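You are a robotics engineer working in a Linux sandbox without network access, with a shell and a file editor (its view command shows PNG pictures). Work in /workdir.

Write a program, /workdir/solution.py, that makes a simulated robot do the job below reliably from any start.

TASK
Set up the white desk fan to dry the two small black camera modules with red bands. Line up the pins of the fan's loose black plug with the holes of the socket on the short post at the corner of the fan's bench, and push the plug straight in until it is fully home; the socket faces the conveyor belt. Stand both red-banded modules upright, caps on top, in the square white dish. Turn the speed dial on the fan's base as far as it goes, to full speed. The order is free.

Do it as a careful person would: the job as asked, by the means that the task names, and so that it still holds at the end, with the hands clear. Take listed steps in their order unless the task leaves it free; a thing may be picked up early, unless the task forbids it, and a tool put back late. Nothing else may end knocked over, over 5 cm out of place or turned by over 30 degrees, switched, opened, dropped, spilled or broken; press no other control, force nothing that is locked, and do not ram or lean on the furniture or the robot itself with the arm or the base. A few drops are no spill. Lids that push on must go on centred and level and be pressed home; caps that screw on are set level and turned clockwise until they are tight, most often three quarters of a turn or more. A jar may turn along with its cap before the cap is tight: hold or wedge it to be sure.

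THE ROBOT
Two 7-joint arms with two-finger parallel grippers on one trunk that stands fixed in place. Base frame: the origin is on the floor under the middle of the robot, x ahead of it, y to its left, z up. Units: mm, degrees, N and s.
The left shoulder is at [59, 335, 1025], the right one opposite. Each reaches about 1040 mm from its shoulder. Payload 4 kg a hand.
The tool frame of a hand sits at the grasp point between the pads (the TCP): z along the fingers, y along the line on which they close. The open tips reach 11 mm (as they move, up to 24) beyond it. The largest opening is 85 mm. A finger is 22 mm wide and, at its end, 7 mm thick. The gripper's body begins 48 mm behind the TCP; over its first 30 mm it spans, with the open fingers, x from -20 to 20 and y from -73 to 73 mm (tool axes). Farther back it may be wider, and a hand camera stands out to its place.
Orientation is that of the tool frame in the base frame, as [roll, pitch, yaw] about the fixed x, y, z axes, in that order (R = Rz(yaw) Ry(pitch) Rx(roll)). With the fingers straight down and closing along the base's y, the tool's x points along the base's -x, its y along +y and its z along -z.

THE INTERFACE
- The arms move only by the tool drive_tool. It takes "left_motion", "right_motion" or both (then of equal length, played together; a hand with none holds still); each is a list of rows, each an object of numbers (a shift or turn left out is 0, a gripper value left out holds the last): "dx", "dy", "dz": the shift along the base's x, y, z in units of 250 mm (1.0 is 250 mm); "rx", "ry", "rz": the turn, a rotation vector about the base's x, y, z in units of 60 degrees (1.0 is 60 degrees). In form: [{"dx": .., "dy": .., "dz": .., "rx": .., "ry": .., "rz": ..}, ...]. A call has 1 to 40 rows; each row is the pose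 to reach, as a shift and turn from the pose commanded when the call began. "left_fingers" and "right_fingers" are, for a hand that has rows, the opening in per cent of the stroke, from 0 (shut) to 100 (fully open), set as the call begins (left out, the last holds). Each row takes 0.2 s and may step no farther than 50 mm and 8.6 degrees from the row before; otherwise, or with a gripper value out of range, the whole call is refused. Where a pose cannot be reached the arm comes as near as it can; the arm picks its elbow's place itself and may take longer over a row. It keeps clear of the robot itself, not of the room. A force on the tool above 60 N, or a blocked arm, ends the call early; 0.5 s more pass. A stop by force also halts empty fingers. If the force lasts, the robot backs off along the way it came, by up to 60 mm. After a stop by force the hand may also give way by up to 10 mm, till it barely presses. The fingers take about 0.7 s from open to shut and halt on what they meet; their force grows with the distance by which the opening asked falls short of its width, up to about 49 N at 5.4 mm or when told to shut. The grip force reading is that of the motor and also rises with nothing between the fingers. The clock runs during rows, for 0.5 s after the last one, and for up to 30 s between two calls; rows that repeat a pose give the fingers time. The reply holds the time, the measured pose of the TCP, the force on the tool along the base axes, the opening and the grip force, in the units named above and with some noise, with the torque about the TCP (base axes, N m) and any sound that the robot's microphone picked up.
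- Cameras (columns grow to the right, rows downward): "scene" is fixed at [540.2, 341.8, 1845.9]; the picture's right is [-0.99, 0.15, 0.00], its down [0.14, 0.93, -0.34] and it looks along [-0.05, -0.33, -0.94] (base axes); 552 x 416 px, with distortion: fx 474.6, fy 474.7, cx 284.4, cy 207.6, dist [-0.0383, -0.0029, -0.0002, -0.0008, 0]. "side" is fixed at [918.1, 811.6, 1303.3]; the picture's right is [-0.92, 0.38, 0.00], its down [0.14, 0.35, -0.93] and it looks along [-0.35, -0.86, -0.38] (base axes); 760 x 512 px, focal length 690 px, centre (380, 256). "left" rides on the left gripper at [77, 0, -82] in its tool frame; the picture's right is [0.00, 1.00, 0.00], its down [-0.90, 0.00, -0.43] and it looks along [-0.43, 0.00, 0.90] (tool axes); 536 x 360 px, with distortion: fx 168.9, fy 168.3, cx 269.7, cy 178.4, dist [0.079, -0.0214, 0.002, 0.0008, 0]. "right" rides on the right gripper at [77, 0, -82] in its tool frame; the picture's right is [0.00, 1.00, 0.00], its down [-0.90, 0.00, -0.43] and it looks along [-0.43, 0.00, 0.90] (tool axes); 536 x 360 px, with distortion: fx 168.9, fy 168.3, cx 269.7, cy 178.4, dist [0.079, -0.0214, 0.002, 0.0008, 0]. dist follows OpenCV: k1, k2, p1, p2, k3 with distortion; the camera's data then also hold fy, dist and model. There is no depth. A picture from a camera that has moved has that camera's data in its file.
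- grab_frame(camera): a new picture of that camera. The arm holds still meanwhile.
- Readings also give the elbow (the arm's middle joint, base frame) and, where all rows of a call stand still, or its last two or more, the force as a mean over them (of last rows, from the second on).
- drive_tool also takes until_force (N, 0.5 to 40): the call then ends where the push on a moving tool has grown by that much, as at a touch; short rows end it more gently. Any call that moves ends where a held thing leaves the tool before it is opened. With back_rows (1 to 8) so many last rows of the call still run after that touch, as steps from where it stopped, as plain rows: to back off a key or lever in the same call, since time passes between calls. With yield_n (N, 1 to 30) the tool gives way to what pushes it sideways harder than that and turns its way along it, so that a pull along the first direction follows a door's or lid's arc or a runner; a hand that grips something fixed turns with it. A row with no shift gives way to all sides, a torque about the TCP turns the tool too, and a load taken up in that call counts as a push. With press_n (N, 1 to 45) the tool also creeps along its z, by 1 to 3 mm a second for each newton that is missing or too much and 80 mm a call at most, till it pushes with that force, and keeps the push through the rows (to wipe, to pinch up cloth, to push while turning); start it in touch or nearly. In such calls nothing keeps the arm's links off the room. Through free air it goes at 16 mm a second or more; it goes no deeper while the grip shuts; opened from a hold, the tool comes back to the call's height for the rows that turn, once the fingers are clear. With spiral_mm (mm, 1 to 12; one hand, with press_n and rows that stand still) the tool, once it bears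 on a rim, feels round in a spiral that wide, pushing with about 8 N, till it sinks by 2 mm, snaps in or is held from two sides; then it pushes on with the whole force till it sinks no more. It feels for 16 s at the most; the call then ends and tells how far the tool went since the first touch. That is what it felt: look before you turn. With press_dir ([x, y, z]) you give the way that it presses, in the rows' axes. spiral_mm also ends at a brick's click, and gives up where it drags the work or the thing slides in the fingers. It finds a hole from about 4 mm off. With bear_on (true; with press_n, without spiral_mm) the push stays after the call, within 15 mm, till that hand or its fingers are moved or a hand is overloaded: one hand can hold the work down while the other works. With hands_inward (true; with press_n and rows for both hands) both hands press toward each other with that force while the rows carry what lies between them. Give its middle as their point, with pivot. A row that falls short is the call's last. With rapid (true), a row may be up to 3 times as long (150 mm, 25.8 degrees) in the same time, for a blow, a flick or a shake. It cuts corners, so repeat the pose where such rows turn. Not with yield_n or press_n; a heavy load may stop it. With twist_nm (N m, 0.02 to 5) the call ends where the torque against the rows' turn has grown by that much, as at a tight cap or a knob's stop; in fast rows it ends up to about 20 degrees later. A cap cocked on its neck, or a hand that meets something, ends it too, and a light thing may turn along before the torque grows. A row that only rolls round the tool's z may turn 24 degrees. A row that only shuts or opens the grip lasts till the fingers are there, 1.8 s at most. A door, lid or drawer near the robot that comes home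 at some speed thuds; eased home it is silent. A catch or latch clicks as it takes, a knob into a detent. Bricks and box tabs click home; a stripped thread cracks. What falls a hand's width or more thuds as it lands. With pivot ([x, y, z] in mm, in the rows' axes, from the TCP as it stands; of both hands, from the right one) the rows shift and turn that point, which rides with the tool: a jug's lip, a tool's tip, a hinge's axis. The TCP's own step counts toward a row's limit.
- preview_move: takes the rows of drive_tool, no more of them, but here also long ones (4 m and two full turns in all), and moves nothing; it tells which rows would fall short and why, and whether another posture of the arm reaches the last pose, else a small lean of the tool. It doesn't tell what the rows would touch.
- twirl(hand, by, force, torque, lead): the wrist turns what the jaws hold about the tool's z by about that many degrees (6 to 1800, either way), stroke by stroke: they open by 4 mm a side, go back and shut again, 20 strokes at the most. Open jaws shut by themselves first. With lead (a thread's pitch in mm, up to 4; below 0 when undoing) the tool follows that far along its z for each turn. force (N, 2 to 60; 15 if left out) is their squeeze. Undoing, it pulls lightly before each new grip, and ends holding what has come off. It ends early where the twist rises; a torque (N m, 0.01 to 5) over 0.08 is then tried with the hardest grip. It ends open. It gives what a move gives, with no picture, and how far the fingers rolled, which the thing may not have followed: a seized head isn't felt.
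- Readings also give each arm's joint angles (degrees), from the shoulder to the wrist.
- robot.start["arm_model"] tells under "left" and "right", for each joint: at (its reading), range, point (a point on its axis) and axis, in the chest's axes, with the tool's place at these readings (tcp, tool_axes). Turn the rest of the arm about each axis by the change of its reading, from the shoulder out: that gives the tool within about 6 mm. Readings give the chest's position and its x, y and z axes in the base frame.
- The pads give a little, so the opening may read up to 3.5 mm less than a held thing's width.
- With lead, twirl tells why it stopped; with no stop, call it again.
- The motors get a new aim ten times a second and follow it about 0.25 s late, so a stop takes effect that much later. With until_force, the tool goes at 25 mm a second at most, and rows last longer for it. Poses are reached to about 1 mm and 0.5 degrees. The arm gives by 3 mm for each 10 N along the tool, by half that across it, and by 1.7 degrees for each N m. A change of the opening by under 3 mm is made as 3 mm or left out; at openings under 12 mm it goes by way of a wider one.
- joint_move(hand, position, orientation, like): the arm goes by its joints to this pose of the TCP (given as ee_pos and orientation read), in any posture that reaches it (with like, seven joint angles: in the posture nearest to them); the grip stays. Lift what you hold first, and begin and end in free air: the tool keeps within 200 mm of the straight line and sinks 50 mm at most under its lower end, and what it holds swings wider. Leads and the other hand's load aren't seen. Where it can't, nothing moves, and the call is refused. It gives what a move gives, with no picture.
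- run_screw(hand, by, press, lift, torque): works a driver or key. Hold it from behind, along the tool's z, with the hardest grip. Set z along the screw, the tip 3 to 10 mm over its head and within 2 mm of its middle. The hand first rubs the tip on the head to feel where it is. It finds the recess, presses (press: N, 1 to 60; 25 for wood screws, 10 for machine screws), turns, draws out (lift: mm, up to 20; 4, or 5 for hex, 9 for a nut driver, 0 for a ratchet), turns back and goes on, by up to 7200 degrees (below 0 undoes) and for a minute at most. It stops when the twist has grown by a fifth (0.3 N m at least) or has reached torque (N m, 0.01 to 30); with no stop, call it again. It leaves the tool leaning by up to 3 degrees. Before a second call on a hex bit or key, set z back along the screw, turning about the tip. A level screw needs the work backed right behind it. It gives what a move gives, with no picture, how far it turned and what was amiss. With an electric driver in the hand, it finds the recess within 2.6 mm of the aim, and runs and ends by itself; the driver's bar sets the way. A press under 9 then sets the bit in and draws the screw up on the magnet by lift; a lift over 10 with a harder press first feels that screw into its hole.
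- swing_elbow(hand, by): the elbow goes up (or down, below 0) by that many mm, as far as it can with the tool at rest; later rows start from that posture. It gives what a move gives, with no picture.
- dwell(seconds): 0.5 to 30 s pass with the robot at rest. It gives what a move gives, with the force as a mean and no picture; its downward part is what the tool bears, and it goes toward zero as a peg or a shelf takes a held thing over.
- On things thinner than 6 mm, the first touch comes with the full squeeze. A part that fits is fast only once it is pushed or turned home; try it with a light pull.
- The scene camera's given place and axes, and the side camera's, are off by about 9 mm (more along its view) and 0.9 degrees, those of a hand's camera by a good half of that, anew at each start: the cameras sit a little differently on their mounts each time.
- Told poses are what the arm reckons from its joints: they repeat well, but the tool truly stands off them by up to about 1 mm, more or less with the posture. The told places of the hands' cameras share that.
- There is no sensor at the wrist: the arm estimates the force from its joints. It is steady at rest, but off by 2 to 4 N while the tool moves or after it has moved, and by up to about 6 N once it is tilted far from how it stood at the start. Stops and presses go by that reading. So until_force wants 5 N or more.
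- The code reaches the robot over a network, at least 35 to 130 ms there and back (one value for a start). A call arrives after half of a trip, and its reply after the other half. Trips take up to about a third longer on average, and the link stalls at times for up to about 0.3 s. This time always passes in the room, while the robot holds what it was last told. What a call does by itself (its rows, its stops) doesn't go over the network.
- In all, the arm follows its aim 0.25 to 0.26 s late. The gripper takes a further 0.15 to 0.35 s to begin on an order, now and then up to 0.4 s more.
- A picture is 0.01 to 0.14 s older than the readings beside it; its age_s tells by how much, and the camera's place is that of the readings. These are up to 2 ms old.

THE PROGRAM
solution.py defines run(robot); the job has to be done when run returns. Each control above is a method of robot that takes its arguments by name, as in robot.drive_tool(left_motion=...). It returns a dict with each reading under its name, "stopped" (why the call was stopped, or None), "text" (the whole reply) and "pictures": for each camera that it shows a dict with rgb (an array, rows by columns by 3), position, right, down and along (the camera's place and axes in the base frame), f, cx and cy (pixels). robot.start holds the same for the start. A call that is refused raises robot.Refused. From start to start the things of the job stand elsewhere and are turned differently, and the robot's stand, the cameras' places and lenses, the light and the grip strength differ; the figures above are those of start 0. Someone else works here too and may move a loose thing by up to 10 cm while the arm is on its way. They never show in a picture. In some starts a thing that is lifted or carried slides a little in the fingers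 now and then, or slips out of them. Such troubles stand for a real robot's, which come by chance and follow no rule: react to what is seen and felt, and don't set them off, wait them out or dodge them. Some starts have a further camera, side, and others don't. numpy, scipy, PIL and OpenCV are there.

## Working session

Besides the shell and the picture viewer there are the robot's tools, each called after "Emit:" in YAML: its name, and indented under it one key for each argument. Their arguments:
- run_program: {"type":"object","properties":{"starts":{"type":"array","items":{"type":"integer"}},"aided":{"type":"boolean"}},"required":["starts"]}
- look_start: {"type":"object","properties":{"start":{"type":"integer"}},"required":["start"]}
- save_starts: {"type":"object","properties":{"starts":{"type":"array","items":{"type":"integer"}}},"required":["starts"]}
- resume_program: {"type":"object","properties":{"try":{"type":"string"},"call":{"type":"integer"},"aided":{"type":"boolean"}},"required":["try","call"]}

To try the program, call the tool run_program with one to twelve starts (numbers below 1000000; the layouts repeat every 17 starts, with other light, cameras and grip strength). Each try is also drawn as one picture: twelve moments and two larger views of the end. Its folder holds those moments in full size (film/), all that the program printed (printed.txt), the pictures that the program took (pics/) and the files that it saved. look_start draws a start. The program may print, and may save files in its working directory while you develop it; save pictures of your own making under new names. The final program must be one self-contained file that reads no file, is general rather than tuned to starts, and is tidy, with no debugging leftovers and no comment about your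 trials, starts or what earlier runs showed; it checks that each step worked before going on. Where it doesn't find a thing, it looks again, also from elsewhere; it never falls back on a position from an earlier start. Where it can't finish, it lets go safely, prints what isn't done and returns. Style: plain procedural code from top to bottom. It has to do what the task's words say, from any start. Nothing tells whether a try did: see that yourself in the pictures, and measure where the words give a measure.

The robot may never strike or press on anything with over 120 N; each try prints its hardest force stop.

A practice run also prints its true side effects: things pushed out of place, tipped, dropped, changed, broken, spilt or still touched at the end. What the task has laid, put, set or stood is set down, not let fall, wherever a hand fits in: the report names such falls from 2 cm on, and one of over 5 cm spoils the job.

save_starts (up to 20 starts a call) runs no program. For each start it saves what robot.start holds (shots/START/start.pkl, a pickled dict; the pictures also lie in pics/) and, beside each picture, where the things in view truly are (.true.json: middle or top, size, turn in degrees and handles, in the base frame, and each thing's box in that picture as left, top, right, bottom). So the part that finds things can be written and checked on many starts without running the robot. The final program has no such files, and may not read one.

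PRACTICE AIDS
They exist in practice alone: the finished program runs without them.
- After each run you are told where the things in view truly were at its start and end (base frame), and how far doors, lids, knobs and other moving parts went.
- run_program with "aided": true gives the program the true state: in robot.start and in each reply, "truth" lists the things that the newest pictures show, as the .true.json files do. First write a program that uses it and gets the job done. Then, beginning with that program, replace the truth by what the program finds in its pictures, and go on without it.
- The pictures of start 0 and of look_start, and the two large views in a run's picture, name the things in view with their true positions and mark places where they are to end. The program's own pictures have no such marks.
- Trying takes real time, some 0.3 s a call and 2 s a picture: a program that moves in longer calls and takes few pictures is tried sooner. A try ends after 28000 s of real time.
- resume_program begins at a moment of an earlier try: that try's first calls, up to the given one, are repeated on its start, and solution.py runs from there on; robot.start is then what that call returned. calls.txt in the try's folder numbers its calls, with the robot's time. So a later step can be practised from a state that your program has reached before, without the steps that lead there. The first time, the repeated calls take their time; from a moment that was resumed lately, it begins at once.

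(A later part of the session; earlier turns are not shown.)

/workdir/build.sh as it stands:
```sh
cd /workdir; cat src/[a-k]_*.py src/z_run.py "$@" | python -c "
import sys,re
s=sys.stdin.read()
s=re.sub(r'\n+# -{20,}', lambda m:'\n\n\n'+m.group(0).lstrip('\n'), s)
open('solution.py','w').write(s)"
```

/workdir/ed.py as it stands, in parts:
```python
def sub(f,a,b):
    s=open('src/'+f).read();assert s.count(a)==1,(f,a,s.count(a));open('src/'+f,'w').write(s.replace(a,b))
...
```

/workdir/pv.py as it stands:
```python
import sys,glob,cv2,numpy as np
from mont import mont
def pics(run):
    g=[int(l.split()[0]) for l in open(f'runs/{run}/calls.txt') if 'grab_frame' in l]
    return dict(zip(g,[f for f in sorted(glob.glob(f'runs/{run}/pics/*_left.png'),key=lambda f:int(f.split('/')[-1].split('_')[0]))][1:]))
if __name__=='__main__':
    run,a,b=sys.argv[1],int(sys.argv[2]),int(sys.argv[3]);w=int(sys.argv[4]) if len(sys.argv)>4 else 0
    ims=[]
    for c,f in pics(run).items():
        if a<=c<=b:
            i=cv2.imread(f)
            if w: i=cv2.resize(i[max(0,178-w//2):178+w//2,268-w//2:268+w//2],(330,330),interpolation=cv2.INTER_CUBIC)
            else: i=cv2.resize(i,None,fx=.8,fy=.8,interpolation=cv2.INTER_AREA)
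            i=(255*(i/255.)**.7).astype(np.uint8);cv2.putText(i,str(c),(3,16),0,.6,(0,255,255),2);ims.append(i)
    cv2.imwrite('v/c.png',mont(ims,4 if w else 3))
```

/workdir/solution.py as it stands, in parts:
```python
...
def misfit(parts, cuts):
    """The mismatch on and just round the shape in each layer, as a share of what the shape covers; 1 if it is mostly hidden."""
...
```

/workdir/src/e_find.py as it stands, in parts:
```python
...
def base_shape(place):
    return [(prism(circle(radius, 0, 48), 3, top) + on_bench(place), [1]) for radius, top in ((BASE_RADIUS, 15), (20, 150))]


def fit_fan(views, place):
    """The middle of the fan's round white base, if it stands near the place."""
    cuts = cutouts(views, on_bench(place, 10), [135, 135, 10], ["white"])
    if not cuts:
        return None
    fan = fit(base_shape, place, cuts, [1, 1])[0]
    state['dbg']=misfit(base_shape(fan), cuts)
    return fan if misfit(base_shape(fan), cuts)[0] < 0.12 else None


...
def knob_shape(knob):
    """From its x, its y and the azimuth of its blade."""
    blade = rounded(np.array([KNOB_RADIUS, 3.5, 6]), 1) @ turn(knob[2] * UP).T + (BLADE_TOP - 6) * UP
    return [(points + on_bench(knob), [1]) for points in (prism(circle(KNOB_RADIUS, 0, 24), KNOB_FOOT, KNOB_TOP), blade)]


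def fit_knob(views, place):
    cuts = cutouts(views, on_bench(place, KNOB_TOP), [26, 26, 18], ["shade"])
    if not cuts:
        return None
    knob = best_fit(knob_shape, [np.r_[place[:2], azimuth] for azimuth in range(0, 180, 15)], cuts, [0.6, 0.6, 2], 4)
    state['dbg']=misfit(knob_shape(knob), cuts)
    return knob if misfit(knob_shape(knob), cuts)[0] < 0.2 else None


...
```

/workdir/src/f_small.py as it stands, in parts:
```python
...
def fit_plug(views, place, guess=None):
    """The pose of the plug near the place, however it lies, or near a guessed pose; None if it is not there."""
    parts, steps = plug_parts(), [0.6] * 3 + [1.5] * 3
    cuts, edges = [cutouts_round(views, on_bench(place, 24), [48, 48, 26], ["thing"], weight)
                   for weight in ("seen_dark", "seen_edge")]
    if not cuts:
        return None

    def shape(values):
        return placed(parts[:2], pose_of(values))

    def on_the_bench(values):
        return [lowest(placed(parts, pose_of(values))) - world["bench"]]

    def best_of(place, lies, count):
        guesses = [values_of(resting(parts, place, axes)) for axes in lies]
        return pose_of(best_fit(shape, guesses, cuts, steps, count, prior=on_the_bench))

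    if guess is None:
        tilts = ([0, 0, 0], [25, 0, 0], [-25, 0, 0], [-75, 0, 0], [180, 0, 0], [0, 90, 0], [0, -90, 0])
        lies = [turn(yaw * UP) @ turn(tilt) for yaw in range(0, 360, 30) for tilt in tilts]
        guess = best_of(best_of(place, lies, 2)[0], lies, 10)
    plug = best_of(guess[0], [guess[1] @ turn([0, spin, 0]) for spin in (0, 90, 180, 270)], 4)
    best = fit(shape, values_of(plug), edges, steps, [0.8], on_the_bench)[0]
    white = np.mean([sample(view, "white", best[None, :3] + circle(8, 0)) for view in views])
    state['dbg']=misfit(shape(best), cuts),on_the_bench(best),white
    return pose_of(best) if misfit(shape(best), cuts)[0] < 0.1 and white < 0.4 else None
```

```bash
cd /workdir && cat src/g_look.py src/h_hand.py src/i_modules.py
```

```text
# ---------------------------------------------------------------- looking for things

def locate_fan():
    views = []
    for wish in SIDE_VIEWS:
        views += survey([wish])
        place = find_fan(views[-2:]) if views else None
        if place is not None:
            world["fan"] = place
            world.pop("dial", None)
            return views
    raise Trouble("the fan was not found")


def locate_socket(views):
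    for wish in [None] + sum(SURVEYS, []):
        views = survey([wish]) if wish else views
        if calibrate(views[-1:]):
            return
    raise Trouble("the socket was not found")


def measure_socket():
    """Look at the holes from several sides, till enough views agree on them and on the camera's mount."""
    views = []
    for side, *wish in [(15, 50, 240), (30, 35, 160, 35), (0, 30, 150), (-15, 45, 160, -40), (5, 62, 130), (37, 50, 140, -30),
                        (-8, 40, 200, 20), (22, 58, 170), (10, 35, 135, -20)]:
        holes, axes = world["socket"]
        views += look_round(holes, [(azimuth_of(-axes[:, 2]) + side, *wish)])
        if calibrate(views) >= 6:
            return
    raise Trouble("the socket's holes could not be measured")


def locate_dial():
    """Measure the fan's base and its knob; gives the angle by which the dial has been turned up."""
    for side, back in ((0, 0), (20, 30), (-20, 60)):
        ahead = bearing(world["fan"]) + side
        views = look_round(on_bench(world.get("dial", world["fan"]), KNOB_TOP),
                           [(ahead - 55, 32, 220 + back), (ahead - 28, 32, 230 + back)])
        fan = fit_fan(views, world["fan"])
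        if fan is None:
            locate_fan()
            continue
        world["fan"] = fan
        knob = find_knob(views)
        if knob is not None:
            world["dial"], world["fan_azimuth"] = knob[:2], azimuth_of(knob[:2] - fan)
            return wrap(world["fan_azimuth"] - knob[2] - DIAL_TRAVEL / 2, 180) + DIAL_TRAVEL / 2
    raise Trouble("the fan's dial was not found")


def look_into_dish():
    ahead = bearing(world["dish"])
    views = look_round(on_bench(world["dish"], 15), [(ahead - 32, 56, 210), (ahead - 5, 68, 210)])
    dish = fit_dish(views, world["dish"])
    if dish is None:
        raise Trouble("the dish is not where it was")
    world["dish"] = dish
    return views


def look_over_bench(wishes):
    """Survey the bench; note the dish, and the points at which anything else may be standing or lying."""
    views = survey(wishes)
    dish = find_dish(views)
    if dish is not None:
        world["dish"] = dish
    points = np.stack([plan_points(height) for height in (5, 17, 29, 41)])
    world["clutter"] = points[(hull(views, "thing", points) > 0.5) & (dish_reach(points) > DISH_OUTER + 8)]
    world["free"] = ring_mean(bare_bench(views), 0, 45) > 0.97
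    return views, dish is not None


def look_at_module(place):
    ahead = bearing(place)
    return fit_module(look_round(on_bench(place, 12), [(ahead - 55, 52, 210), (ahead + 5, 62, 200)]), place)


def fit_modules_in_dish(views):
    """Each is fitted a second time, leaving out of the pictures what belongs to the others."""
    found = []
    for place in filter(in_dish, module_places(views)):
        found += new_module(fit_module(views, place, found), found)
    refitted = [fit_module(views, module[0], [other for other in found if other is not module]) for module in found]
    return [module for module in refitted if module is not None]


def modules_in_dish():
    return fit_modules_in_dish(look_into_dish())


def new_module(module, known):
    return [module] if module is not None and all(np.linalg.norm(module[0] - other[0]) > 20 for other in known) else []


def locate_modules():
    """The modules in the dish and on the bench; fewer than two only if the others are nowhere to be seen."""
    modules = None
    for wishes in SURVEYS:
        views, dish_found = look_over_bench(wishes)
        if not dish_found:
            continue
        modules = modules_in_dish() if modules is None else modules
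        places = [place for place in module_places(views) if not in_dish(place)] if len(modules) < 2 else []
        for place in sorted(places, key=lambda place: fit_module(views, place) is None):
            if len(modules) < 2 and new_module((on_bench(place, 11), None), modules):
                modules += new_module(look_at_module(place), modules)
        if len(modules) >= 2:
            break
    if modules is None:
        raise Trouble("the dish was not found")
    return modules


def look_at_plug(place):
    """Two views show how the plug lies; one from its side then fixes its tilt."""
    target, ahead = on_bench(place, 28), bearing(place)
    views = look_round(target, [(ahead - 60, 58, 185), (ahead + 25, 80, 175)])
    plug = fit_plug(views, place)
    if plug is None:
        return None
    side = ahead - 15 + wrap(azimuth_of(plug[1][:, 0]) - ahead + 15, 180)
    views += look_round(plug[0], [(side, 47, 200), (side + 50 * np.sign(ahead - 15 - side), 52, 195)])
    return fit_plug(views, plug[0], plug)


def locate_plug():
    for wishes in SURVEYS:
        views, _ = look_over_bench(wishes)
        for place in plug_places(views)[:3]:
            plug = look_at_plug(place)
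            if plug is not None:
                return plug
    raise Trouble("the plug was not found")
# ---------------------------------------------------------------- picking up and setting down

def hover(pose):
    return shifted(backed(pose, 45), 32 * UP)


def held_at(grip, thing):
    """The tool's pose for a grip that is given in the thing's own frame."""
    return thing[0] + thing[1] @ grip[0], thing[1] @ grip[1]


def clutter_gap(pose, opening, thing, radius):
    """How far the hand stays from the cord and whatever else lies about, counted up to 12."""
    points = world["clutter"]
    ranges = np.linalg.norm(points - thing[0], axis=1)
    hand = hand_points(opening) @ pose[1].T + pose[0]
    return min(12.0, cKDTree(points[(ranges > radius) & (ranges < 200)]).query(hand[hand[:, 2] < world["bench"] + 55])[0].min())


def still_there(parts, thing):
    layers = ["blot" if in_dish(thing[0]) else "thing"]
    cuts = cutouts_round([take_view()], thing[0], [40, 40, 20], layers, "seen" if in_dish(thing[0]) else "seen_dark")
    shape = placed([(points, values[:1]) for points, values in parts if values[0]], thing)
    state['dbg']=misfit(shape, cuts)
    return bool(cuts) and misfit(shape, cuts)[0] < 0.3


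def gripping(width):
    return abs(opening_now() - width) < 4 and state["reading"]["left_gripper_force"] > 2


def pick_up(name, thing, route, grasp):
    width, closing, opening = GRIPS[name]
    if not go(route):
        raise Trouble(f"the arm found no way to the {name}")
    if not still_there(parts_of(name), thing):
        raise Trouble(f"the {name} has moved")
    if drive([grasp], opening, step=8, rest=2, until_force=10):
        raise Trouble(f"the hand met something on its way to the {name}")
    set_fingers(closing)
    if not gripping(width):
        raise Trouble(f"the fingers did not close on the {name} as planned")
    state["held"] = {"name": name, "width": opening_now(), "opening": opening, "trail": [grasp]}


def still_held():
    if state["held"] and not gripping(state["held"]["width"]):
        state["held"] = None
    return state["held"] is not None


def carry(poses, **options):
    name = state["held"]["name"]
    for pose in poses:
        stop = drive([pose], **options)
        if not still_held():
            raise Trouble(f"the {name} slipped out of the fingers")
        if stop or np.linalg.norm(tool_pose()[0] - pose[0]) > 8:
            raise Trouble(f"the hand was stopped while carrying the {name}")
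        state["held"]["trail"].append(pose)


def lower_to(pose, beyond=7.0):
    """Go down until what is held touches; gives how far above the pose that was."""
    if tool_pose()[0][2] > pose[0][2] + 22:
        drive([shifted(pose, 16 * UP)], step=10, until_force=9)
    for force in (5, 9):
        drive([shifted(pose, -beyond * UP)], step=3, until_force=force)
        height = tool_pose()[0][2] - pose[0][2]
        if height < 2.5:
            break
    return height


def let_go():
    set_fingers(state["held"]["opening"] if state["held"] else opening_now() + 10)
    state["held"] = None


def back_off():
    """Take the empty hand up or back, whichever way is freer, and open it."""
    solids, here = obstacles(-50), tool_pose()
    if hand_gap(here, STROKE, travel_obstacles()) < 5:
        goals = [shifted(here, 65 * UP), shifted(backed(here, 45), 50 * UP), shifted(backed(here, 90), 30 * UP)]
        goals.sort(key=lambda goal: -min(6, way_gap([here, goal], round(opening_now()), solids)))
        drive([goals[0]], step=15)
    set_fingers(STROKE)


def put_back():
    """After a mishap: set what is still held down where it came from, and get the hand clear."""
    if still_held():
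        trail = state["held"]["trail"]
        for pose in trail[:0:-1]:
            if still_held():
                drive([pose], step=15)
        if still_held():
            lower_to(trail[0], 12)
    if opening_now() < STROKE - 10:
        let_go()
    back_off()


def swing(start, goal, yaw):
    """Poses from one to the other that turn by the yaw about the vertical on the way."""
    count = int(abs(yaw) / 60) + 1
    rest = turn_between(start[1], turn(-yaw * UP) @ goal[1])
    return [(start[0] + (goal[0] - start[0]) * part, turn(yaw * part * UP) @ turn(rest * part) @ start[1])
            for part in np.arange(1, count + 1) / count]


def free_places(wanted):
    """Bare places on the bench near a wanted one."""
    return peaks(world["free"] * (200 - plan_distance(wanted)), 0, 60)[:3]


def relay_grip(parts, before, after, axes, width):
    """The deepest grip across a thing's middle that keeps the fingers off the bench, both before and after."""
    local = before.T @ axes
    tip = sum(lie[2] * (3.5 + max(lowest(placed(parts, (np.zeros(3), lie))), -13.5) + 11 * abs(lie[2] @ local[:, 0]))
              for lie in ([before] if before[2] @ after[2] > 0.5 else [before, after]))
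    return tip - local[:, 2] * tip_reach(width), local


def plan_relay(name, thing, turns, places, solids):
    """Each turn gives the azimuth of the fingers, how far the thing is tipped over that way, and its yaw."""
    parts, (width, _, opening) = parts_of(name), GRIPS[name]
    for (azimuth, tumble, yaw), place in itertools.product(turns, places):
        end = resting(parts, place, turn(yaw * UP) @ turn(tumble * heading(azimuth + 90)) @ thing[1])
        lifted, above = (on_bench(0.85 * thing[0] + 0.15 * end[0], 68), thing[1]), (on_bench(end[0], 68), end[1])
        poses = [thing, lifted] + swing(lifted, above, yaw) + [end]
        for pitch, roll in itertools.product((45, 57, 33, 22) if tumble else (85, 70, 55, 42, 30), (0, 180)):
            grip = relay_grip(parts, thing[1], end[1], tool_axes(azimuth, pitch, roll), width)
            way = [held_at(grip, pose) for pose in poses]
            route = route_for([hover(way[0])] + way + [hover(way[-1])], opening, solids, 4)
            if route is not None:
                return route, way, end
    return None


def relay(name, thing, turns, places, solids):
    """Pick a thing up and set it down again so that it is easier to get at; gives its new place."""
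    plan = plan_relay(name, thing, turns, places, solids)
    if plan is None:
        raise Trouble(f"the hand cannot get at the {name}")
    route, way, end = plan
    pick_up(name, thing, route, way[0])
    carry(way[1:-1], step=15)
    if lower_to(way[-1]) > 12 and still_held():
        raise Trouble(f"the {name} did not get down to the bench")
    let_go()
    drive([hover(way[-1])], step=12)
    back_off()
    return end[0]
# ---------------------------------------------------------------- standing the modules in the dish

def is_upright(thing):
    return thing[1][2, 2] > 0.75


def is_placed(module):
    return is_upright(module) and in_dish(module[0])


def module_grasp(foot, azimuth, pitch, height):
    """The lowest corners of the fingers lie on either side of the module's axis, at a height over its foot."""
    axes = tool_axes(azimuth, pitch)
    return foot + height * UP - axes @ [-11, 0, tip_reach(2 * MODULE_RADIUS)], axes


def wall_gaps(spots, points):
    """For each spot in the dish, how far points about it stay from the walls."""
    everywhere = spots[:, None] + points
    inside, above = DISH_INNER - dish_reach(everywhere), everywhere[..., 2] - world["bench"] - DISH_HEIGHT
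    return np.where(above > 0, np.hypot(np.maximum(inside, 0), above), inside).min(1)


def arm_gets_there(places, axes):
    """For each place of the TCP, whether it is within reach with the wrist and forearm well clear of the fan."""
    wrists = places - WRIST_TO_TCP * axes[:, 2]
    ranges = np.linalg.norm(state["shoulder"] - wrists, axis=1, keepdims=True)
    balls = np.stack([wrists + axes[:, 2] * step for step in (0, 60, 120)]
                     + [wrists + (state["shoulder"] - wrists) / ranges * step for step in (50, 100, 150)], 1)
    return (ranges[:, 0] < WRIST_REACH) & (np.min([distance_to(solid, balls).min(1) for solid in fan_solids()], axis=0) > 62)


def dish_placings(standing):
    """Ways to put a module into the dish, beside those standing there or leaving room for the second one."""
    ticks = np.arange(-40, 41, 4.0)
    grid = on_bench(world["dish"], DISH_FLOOR) + np.array([(x, y, 0) for x in ticks for y in ticks]) @ turn(world["dish"][2] * UP).T
    for (height, drop, margin), pitch, side in itertools.product(PLACINGS, range(65, 24, -5), (0, -8, 8, -16, 16, -23, -30)):
        azimuth = bearing(world["dish"]) + side
        offset, axes = module_grasp(drop * UP, azimuth, pitch, height)
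        spots = grid[arm_gets_there(grid + offset, axes)]
        hand = hand_points(35) @ axes.T + offset
        hand = np.vstack([hand[hand[:, 2] < DISH_HEIGHT + 20], circle(MODULE_RADIUS, drop)])
        walls = wall_gaps(spots, hand)
        spots, walls = spots[walls >= margin], walls[walls >= margin]
        if len(spots) > 60:
            spots, walls = spots[::3], walls[::3]
        if not len(spots):
            continue
        hand = hand[hand[:, 2] < MODULE_HEIGHT + 20]
        if standing:
            scores = np.minimum(walls, np.min([distance_to(solid, spots[:, None] + hand).min(1)
                                               for solid in module_solids(standing)], axis=0))
        else:
            first = module_solids([(MODULE_HEIGHT / 2 * UP, np.eye(3))])[0]
            room = distance_to(first, (spots[:, None] - spots)[:, :, None] + hand).min(2)
            scores = np.minimum(walls, np.minimum(room, walls[:, None]).max(0))
        if scores.max() >= margin:
            yield (spots[scores.argmax()] + offset, axes), azimuth, pitch, height, drop


def plan_move_to_dish(module, others):
    standing = [other for other in others if in_dish(other[0])]
    solids = obstacles(-2) + dish_solids() + module_solids(others)
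    for goal, azimuth, pitch, height, drop in itertools.islice(dish_placings(standing), 40):
        above = shifted(goal, (DISH_HEIGHT + 14 - drop) * UP)
        if route_for([above, goal], 35, solids, 3) is None:
            continue
        grasps = [module_grasp(on_bench(module[0]), azimuth + side, pitch, height) for side in (0, -20, 20, -40, 40, -65, 65, -90)]
        for grasp in sorted(grasps, key=lambda grasp: -clutter_gap(grasp, 42, module, 24)):
            lifted = shifted(grasp, (above[0][2] - grasp[0][2]) * UP)
            if way_gap([hover(grasp), grasp, lifted], 42, solids) >= 5:
                route = route_for([hover(grasp), grasp, lifted, above, goal], 35, solids, 3)
                if route is not None:
                    return route, grasp, [lifted, above], goal, drop
    return None


def move_to_dish(module, others):
    plan = plan_move_to_dish(module, others)
    if plan is None:
        return False
    route, grasp, way, goal, drop = plan
    pick_up("module", module, route, grasp)
    carry(way, step=18)
    dish = fit_dish([take_view()], world["dish"])
    if dish is None or np.linalg.norm(dish[:2] - world["dish"][:2]) > 7 or abs(wrap(dish[2] - world["dish"][2], 90)) > 6:
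        raise Trouble("the dish has moved")
    if lower_to(goal, 0 if drop else 7) > 9 and still_held():
        raise Trouble("the module did not get down to the dish's floor")
    state["held"] = None
    set_fingers(34)
    drive([way[-1]], step=12)
    back_off()
    return True


def module_turns(module, ahead):
    """Ways to bring a module nearer to standing on open bench, for an arm that points ahead there."""
    sides = ahead + np.array([0, -40, 40, -90, 90])
    if is_upright(module):
        return [(azimuth, 0, wrap(ahead - azimuth)) for azimuth in sides]
    if module[1][2, 2] < -0.75:
        return [(azimuth, 90, wrap(side - azimuth)) for side in sides[::-1] for azimuth in sides]
    footward = azimuth_of(-module[1][:, 2])
    return ([(footward, 90, wrap(side - footward - 180)) for side in sides]
            + [(footward + end, 0, wrap(side - footward)) for side in sides for end in (0, 180)])


def relay_module(module, others):
    return relay("module", module, module_turns(module, bearing(module[0])), free_places(plug_home(260)[0]),
                 obstacles(-3) + dish_solids() + module_solids(others))


def stand_modules():
    modules = locate_modules()
    for _ in range(8):
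        waiting = [module for module in modules if not is_placed(module)]
        if not waiting:
            break
        module = min(waiting, key=lambda module: (not in_dish(module[0]), np.linalg.norm(module[0][:2] - world["dish"][:2])))
        others = [other for other in modules if other is not module]
        if is_upright(module) and move_to_dish(module, others):
            found = modules_in_dish() + [other for other in others if not in_dish(other[0])]
        else:
            found = others + new_module(look_at_module(relay_module(module, others)), others)
        if len(found) < len(modules):
            raise Trouble("a module is not where it was put")
        modules = found
    if sum(map(is_placed, modules)) < 2:
        raise Trouble("fewer than two modules stand in the dish")
```

```bash
cd /workdir && cat src/j_plug.py src/k_dial.py src/z_run.py; cat ed.py; cat offr.py
```

```text
# ---------------------------------------------------------------- plugging in

def plug_grip(lean, roll):
    """Across the plug's width, from its back, leaning away from the cord; the fingers stay short of its face."""
    axes = turn([-lean, 0, 0]) @ np.array([[0, 1, 0], [1, 0, 0], [0, 0, -1.0]]) @ turn([0, 0, roll])
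    tip = np.array([0, -3, 3.5 - PLUG_HALF[2] + 11 * abs(np.sin(np.radians(lean)))])
    return tip - axes[:, 2] * tip_reach(2 * PLUG_HALF[0]), axes


def plug_home(short=0.0):
    holes, axes = world["socket"]
    return holes + (PLUG_HALF[2] + short) * axes[:, 2], axes


def cord_outlet():
    """About where the cord leaves the fan's base: on the side toward the socket's front."""
    sides = [on_bench(world["fan"]) + BASE_RADIUS * heading(world["fan_azimuth"] + side) for side in (90, -90)]
    return min(sides, key=lambda side: np.linalg.norm(side - world["socket"][0]))


def nose_azimuth(plug):
    """Where the end opposite the cord points when the plug lies with its pins down."""
    return azimuth_of(plug[1][:, 0]) + 90


def yaw_to_socket(plug):
    """The turn about the vertical that faces the plug toward the socket without putting a loop in its cord."""
    now, then = [azimuth_of(place - cord_outlet()) for place in (plug[0], world["socket"][0])]
    return wrap(azimuth_of(-world["socket"][1][:, 2]) - then) + wrap(then - now) - wrap(nose_azimuth(plug) - now)


def turning_spot(distance):
    """A place in front of the socket where the cord is slack."""
    return on_bench(plug_home(distance)[0] + 0.15 * (cord_outlet() - plug_home()[0]), 70)


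def plan_plugging(plug):
    """The plug is turned round where its cord is slack, hanging under the hand, and then tipped toward the socket."""
    yaw, solids = yaw_to_socket(plug), obstacles(0) + dish_solids()
    spot = turning_spot(105)
    for lean, roll in itertools.product((22, 35, 48, 10), (180, 0) if yaw > 100 else (0, 180)):
        hanging = plug_home()[1] @ turn([lean - 90, 0, 0])
        poses = [plug, (on_bench(plug[0], 62), plug[1])] + [(spot, turn(-yaw * UP) @ hanging)] * int(abs(yaw) > 100)
        poses += swing(poses[-1], (spot, hanging), yaw) + [plug_home(PIN_LENGTH + 25), plug_home(PIN_LENGTH + 6)]
        grip = plug_grip(lean, roll)
        way = [held_at(grip, pose) for pose in poses]
        if way_gap([hover(way[0]), way[0]], 49, solids) >= 6:
            route = route_for([hover(way[0])] + way, 36, solids, 8)
            if route is not None:
                return route, grip, way
    return None


def relay_plug(plug):
    """Lay it in the open with its cord about straight, tipping it back if it lies on its nose or its back."""
    yaw, noseward = yaw_to_socket(plug), nose_azimuth(plug)
    tilt = wrap(np.degrees(np.arctan2(*plug[1][2, 1:])) + 80) - 80
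    level = resting(plug_parts(), plug[0], turn((noseward - 90) * UP) @ turn([tilt, 0, 0]))
    yaws = [yaw - left for left in (130, 100, 160, 70, 190, 35)]
    turns = [(noseward + 180, min(tumble, 20 - tilt), change) for tumble in (120, 80, 45) for change in yaws if tilt < -30]
    turns += [(noseward + end, 0, change) for change in yaws for end in (180, 0) if abs(change) > 15]
    return relay("plug", level, turns, free_places(turning_spot(150)), obstacles(-3) + dish_solids())


def short_of(goal):
    return (tool_pose()[0] - goal[0]) @ world["socket"][1][:, 2]


def push_on(goal, force):
    """Push along the socket's axis, harder and harder, till the plug snaps home or the force or the goal is passed."""
    outward = world["socket"][1][:, 2]
    for _ in range(25):
        spare = force - np.linalg.norm(force_now())
        if heard("snap") or spare < 0 or short_of(goal) < -3:
            break
        if drive([shifted(state["aim"], -np.clip(spare / 4, 1.2, 5) * outward)], step=2.5, rest=2, loaded=True):
            break
    world["home"] = heard("snap")


def ease_off():
    drive([shifted(tool_pose(), -world["socket"][1][:, 2])], step=5, rest=2, loaded=True)


def push_in(goal):
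    """Push the held plug in, feeling round for the holes if the pins bear on the face; tells whether they went in.

    That is judged under a push that is too light to make the plug slide in the fingers.
    """
    def pins_in():
        return world["home"] or short_of(goal) < PIN_LENGTH - 6

    outward = world["socket"][1][:, 2]
    world["home"] = False
    drive([shifted(goal, 4 * outward)], step=2, until_force=15)
    if short_of(goal) < PIN_LENGTH - 2.5:
        push_on(goal, FIRM_PUSH)
    if not pins_in():
        ease_off()
        drive([], rest=3, press_n=FIRM_PUSH, press_dir=(-outward).tolist(), spiral_mm=7)
        state["aim"] = tool_pose()
        push_on(goal, FIRM_PUSH)
    entered = pins_in()
    state["dbg0"]=short_of(goal)
    if entered:
        push_on(goal, HARDEST_PUSH)
    ease_off()
    state['dbg']=state["dbg0"],(tool_pose()[0] - goal[0]) @ world["socket"][1],world["home"]
    return entered


def offer_plug():
    plug = locate_plug()
    for _ in range(4):
        plan = plan_plugging(plug)
        if plan is not None:
            break
        plug = look_at_plug(relay_plug(plug))
        if plug is None:
            raise Trouble("the plug is not where it was put")
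    else:
        raise Trouble("the plug cannot be brought to the socket")
    route, grip, way = plan
    pick_up("plug", plug, route, way[0])
    carry(way[1:], step=15)
    if not push_in(held_at(grip, plug_home())):
        raise Trouble("the pins did not go into the holes")
    let_go()
    drive([backed(tool_pose(), 45)], step=10)
    back_off()


def plug_seen_in_socket():
    """Whether something black stands before the middle of the white plate."""
    holes, axes = world["socket"]
    view = look_at(holes, azimuth_of(-axes[:, 2]) + 15, 42, 165)
    if view is None:
        raise Trouble("the socket cannot be seen")
    body, plate = [sample(view, "grey", holes + points @ axes.T) for points in (circle(10, 14), circle(34, 0))]
    state['dbg']=np.median(body),np.percentile(plate, 65)
    return np.median(body) < 0.55 * np.percentile(plate, 65)


def press_home():
    """Push on the plug's back with the shut fingertips, which also feel how far it stands out."""
    outward = world["socket"][1][:, 2]
    axes = tool_axes(azimuth_of(-outward), 22)
    goal = plug_home(PLUG_HALF[2])[0] - axes @ [11, 0, tip_reach(0)], axes
    way = [shifted(goal, 75 * outward + 30 * UP), shifted(goal, 25 * outward)]
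    route = route_for(way + [goal], 0, obstacles(0), 5)
    if route is None or not go(route):
        raise Trouble("the arm found no way to the plug's back")
    set_fingers(0)
    drive([way[1]], step=12)
    drive([shifted(goal, -8 * outward)], step=2, until_force=8)
    if short_of(goal) > -4:
        push_on(goal, HARDEST_PUSH)
        ease_off()
        world["home"] |= abs(short_of(goal)) < 1.2
    state['dbg']=short_of(goal),world["home"]
    drive(way[::-1], step=10)
    set_fingers(STROKE)


def plug_in():
    if "home" in world and not plug_seen_in_socket():
        del world["home"]
        measure_socket()
    if "home" not in world:
        offer_plug()
        if not plug_seen_in_socket():
            raise Trouble("the plug is not in the socket")
    if not world["home"]:
        press_home()
    if not world["home"]:
        raise Trouble("the plug is not fully home")
# ---------------------------------------------------------------- turning the dial

def dial_pinch(side):
    """The hand lies almost level under the fan's cage, at an angle round the knob from the fan's front."""
    axes = tool_axes(world["fan_azimuth"] + side + 180, 6)
    return on_bench(world["dial"], KNOB_TOP + 2.5) - 16 * axes[:, 2], axes


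def plan_strokes():
    """The route to the dial, the way in, and the angles between which the hand can swing about the knob."""
    solids = obstacles(0) + dish_solids()
    sides = [side for side in range(0, 360, 2) if within_reach(dial_pinch(side)) and hand_gap(dial_pinch(side), 43, solids) >= 6]
    for first, last in sorted(itertools.product(sides, sides), key=lambda pair: -min(pair[0] - pair[1], 22)):
        if 6 <= first - last <= 26:
            way = [shifted(backed(dial_pinch(first), 125), 55 * UP), backed(dial_pinch(first), 55), dial_pinch(first)]
            route = route_for(way + [dial_pinch((first + last) / 2), dial_pinch(last)], 43, solids, 5.5)
            if route is not None:
                return route, way, first, last
    raise Trouble("the hand cannot get at the dial")


def turn_dial_by(angle, squeeze):
    route, way, first, last = plan_strokes()
    if not go(route):
        raise Trouble("the arm found no way to the dial")
    drive([way[1]], 43, step=15)
    knob = fit_knob([take_view()], world["dial"])
    if knob is None or np.linalg.norm(knob[:2] - world["dial"]) > 5:
        raise Trouble("the fan has moved")
    if drive([way[2]], step=8, rest=2, until_force=10):
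        raise Trouble("the hand met something on its way to the dial")
    strokes = int(np.ceil(angle / (first - last)))
    arc = [dial_pinch(side) for side in np.linspace(first, first - angle / strokes, 6)]
    for _ in range(strokes):
        set_fingers(2 * KNOB_RADIUS - squeeze)
        if abs(opening_now() - 2 * KNOB_RADIUS) > 4 or drive(arc[1:], rest=1, loaded=True):
            raise Trouble("the knob could not be turned")
        set_fingers(42)
        drive(arc[-2::-1], rest=1, loaded=True)
    drive(way[1::-1], step=20)
    set_fingers(STROKE)


def turn_dial():
    turned = locate_dial()
    for squeeze in (3, 4, 6):
        turn_dial_by(max(DIAL_TRAVEL - turned, 0) + 9, squeeze)
        turned = locate_dial()
        if turned > DIAL_TRAVEL - 7:
            return
    raise Trouble("the dial stands short of its stop")
# ---------------------------------------------------------------- the job

def begin(robot):
    start = robot.start
    world.clear()
    world["bench"] = BENCH_HEIGHT
    state.update(robot=robot, reading=start, hands={}, refused=[], held=None, mount=np.zeros(6),
                 chest=np.array(start["chest position"], float), chest_axes=np.array(start["chest axes"], float).T,
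                 model={key: np.array(value, float) for key, value in start["arm_model"]["left"].items()})
    state["shoulder"] = arm_frames(joint_angles())[1][1]
    (position, axes), camera = tool_pose(), start["pictures"]["left"]
    state["camera"] = (camera["position"] - position) @ axes, camera["along"] @ axes
    drive([(state["chest"] + [260, -380, 175], tool_pose("right")[1])], hand="right", step=45)


def find_fan_and_socket():
    world.pop("socket", None)
    locate_socket(locate_fan())
    measure_socket()
    locate_dial()


def attempt(step, tries):
    """Do a step, starting it afresh after each mishap; tells whether it got done."""
    for _ in range(tries):
        try:
            step()
            return True
        except (Trouble, state["robot"].Refused) as trouble:
            print(f"{step.__name__}: {trouble}")
            put_back()
    return False


def park():
    route = route_to(np.array(state["robot"].start["left_joint angles"], float))
    if route is None or not go(route):
        drive([shifted(tool_pose(), 60 * UP)], step=15, until_force=10)


def run(robot):
    begin(robot)
    jobs = {stand_modules: "the two modules standing in the dish", plug_in: "the plug fully home in the socket",
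            turn_dial: "the dial at full speed"}
    done = dict.fromkeys(jobs, False)
    if attempt(find_fan_and_socket, 3):
        # A job that is done already is only looked at, so the last two make sure that nothing came undone.
        for job, tries in ((stand_modules, 7), (plug_in, 6), (turn_dial, 4), (stand_modules, 3), (plug_in, 3)):
            done[job] = attempt(job, tries)
    attempt(park, 1)
    undone = [text for job, text in jobs.items() if not done[job]]
    print("Not done: " + "; ".join(undone) if undone else "All done.")
def sub(f,a,b):
    s=open('src/'+f).read();assert s.count(a)==1,(f,a,s.count(a));open('src/'+f,'w').write(s.replace(a,b))
def fn(f,name,new):
    import re
    s=open('src/'+f).read();m=re.search(r'^def '+name+r'\(.*?(?=^def |\Z)',s,re.S|re.M);assert m,name
    s=s[:m.start()]+(new.strip('\n')+'\n\n\n' if new.strip() else '')+s[m.end():];open('src/'+f,'w').write(s.rstrip('\n')+'\n')
import pickle,sys,json,glob,time,re
for f in sorted(glob.glob('src/[a-k]_*.py'))+['src/z_run.py']: exec(compile(open(f).read(),f,'exec'))
np.set_printoptions(precision=2,suppress=True,linewidth=170)
from fake import Fake
from mont import mont
from pv import pics
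CAM=np.array([[0,1,0],[-.9026,0,-.4305],[-.4305,0,.9026]]).T
def load(run,calls=None):
    """views by call number; mount from dbg"""
    begin(Fake(0,globals()));V={}
    txt=open(f'runs/{run}/dbg.txt').read();end=txt.splitlines()[-1]
    state['mount']=np.array(re.search(r"\} \[(.*)\]",end).group(1).split(),float);world['bench']=float(re.search(r"'bench': '([\d.]+)",end).group(1))
    for c,f in pics(run).items():
        if calls is not None and c not in calls: continue
        p=json.load(open(f[:-3]+'json'));p['rgb']=cv2.imread(f)[...,::-1].copy()
        R=np.column_stack([p['right'],p['down'],p['along']])@CAM.T
        state['reading']=dict(state['reading'],left_ee_pos=p['position']-R@[77,0,-82],left_orientation=Rotation.from_matrix(R).as_euler('xyz',degrees=True),left_width=85)
        V[c]=make_view(p);V[c]['rgb']=p['rgb']
    return V
def dbg(run,pat): return [(int(l.split()[0]),l) for l in open(f'runs/{run}/dbg.txt') if re.search(pat,l) and l[0].isdigit()]
def grabs(run): return list(pics(run))
def before(run,call,n): return [c for c in grabs(run) if c<=call][-n:]
def overlay(v,parts,w=90,size=300,gamma=0.6,txt=''):
    c=project(v,np.vstack([p for p,_ in parts]).mean(0));x,y=int(np.clip(c[0],0,535)-w//2),int(np.clip(c[1],0,359)-w//2);s=size/w
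    P=cv2.copyMakeBorder(v['rgb'],w*2,w*2,w*2,w*2,0)[y+2*w:y+3*w,x+2*w:x+3*w,::-1]
    i=(255*(cv2.resize(P,(size,size),interpolation=cv2.INTER_CUBIC)/255.)**gamma).astype(np.uint8)
    for C,_ in parts:
        uv=(project(v,C)-[x,y]+0.5)*s-0.5
        cv2.polylines(i,[np.round(cv2.convexHull(uv.astype(np.float32))*16).astype(np.int32)],True,(0,255,255),1,cv2.LINE_AA,4)
    cv2.putText(i,txt,(3,14),0,0.5,(255,255,255),1);return i
def put(ims,cols,scale=1): cv2.imwrite('v/c.png',cv2.resize(mont(ims,cols),None,fx=scale,fy=scale,interpolation=cv2.INTER_AREA))
def sock(run):
    e=open(f'runs/{run}/dbg.txt').read().splitlines()[-1];m=re.search(r"'socket': '<\[(.*?)\] yaw.*?z (\[.*?\])",e)
    world['socket']=(np.array(m.group(1).split(),float),socket_axes(azimuth_of(eval(m.group(2)))))
def nums(l): return np.array(re.search(r'\[([-\d. ]+)\]',l).group(1).split(),float)
def crop(v,layer,p,w=110,size=260):
    c=project(v,p);x,y=int(c[0]-w//2),int(c[1]-w//2);im=v['rgb'][...,::-1] if layer=='rgb' else np.dstack([(np.clip(v[layer],0,1)*255).astype(np.uint8)]*3)
    return cv2.resize(cv2.copyMakeBorder(im,w,w,w,w,0)[y+w:y+2*w,x+w:x+2*w],(size,size),interpolation=cv2.INTER_CUBIC)
```

```bash
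cd /workdir && python - <<'E'
from ed import *
sub('f_small.py',"misfit(shape(best), cuts)[0] < 0.1 and white < 0.4","misfit(shape(best), cuts)[0] < 0.15 and white < 0.6")
sub('e_find.py',"misfit(base_shape(fan), cuts)[0] < 0.12","misfit(base_shape(fan), cuts)[0] < 0.17")
sub('e_find.py',"misfit(knob_shape(knob), cuts)[0] < 0.2 ","misfit(knob_shape(knob), cuts)[0] < 0.25 ")
E
bash build.sh dbg.py && python -c "import ast;ast.parse(open('solution.py').read())" && cp -r src src_bak_020
```

```text
(no output)
```

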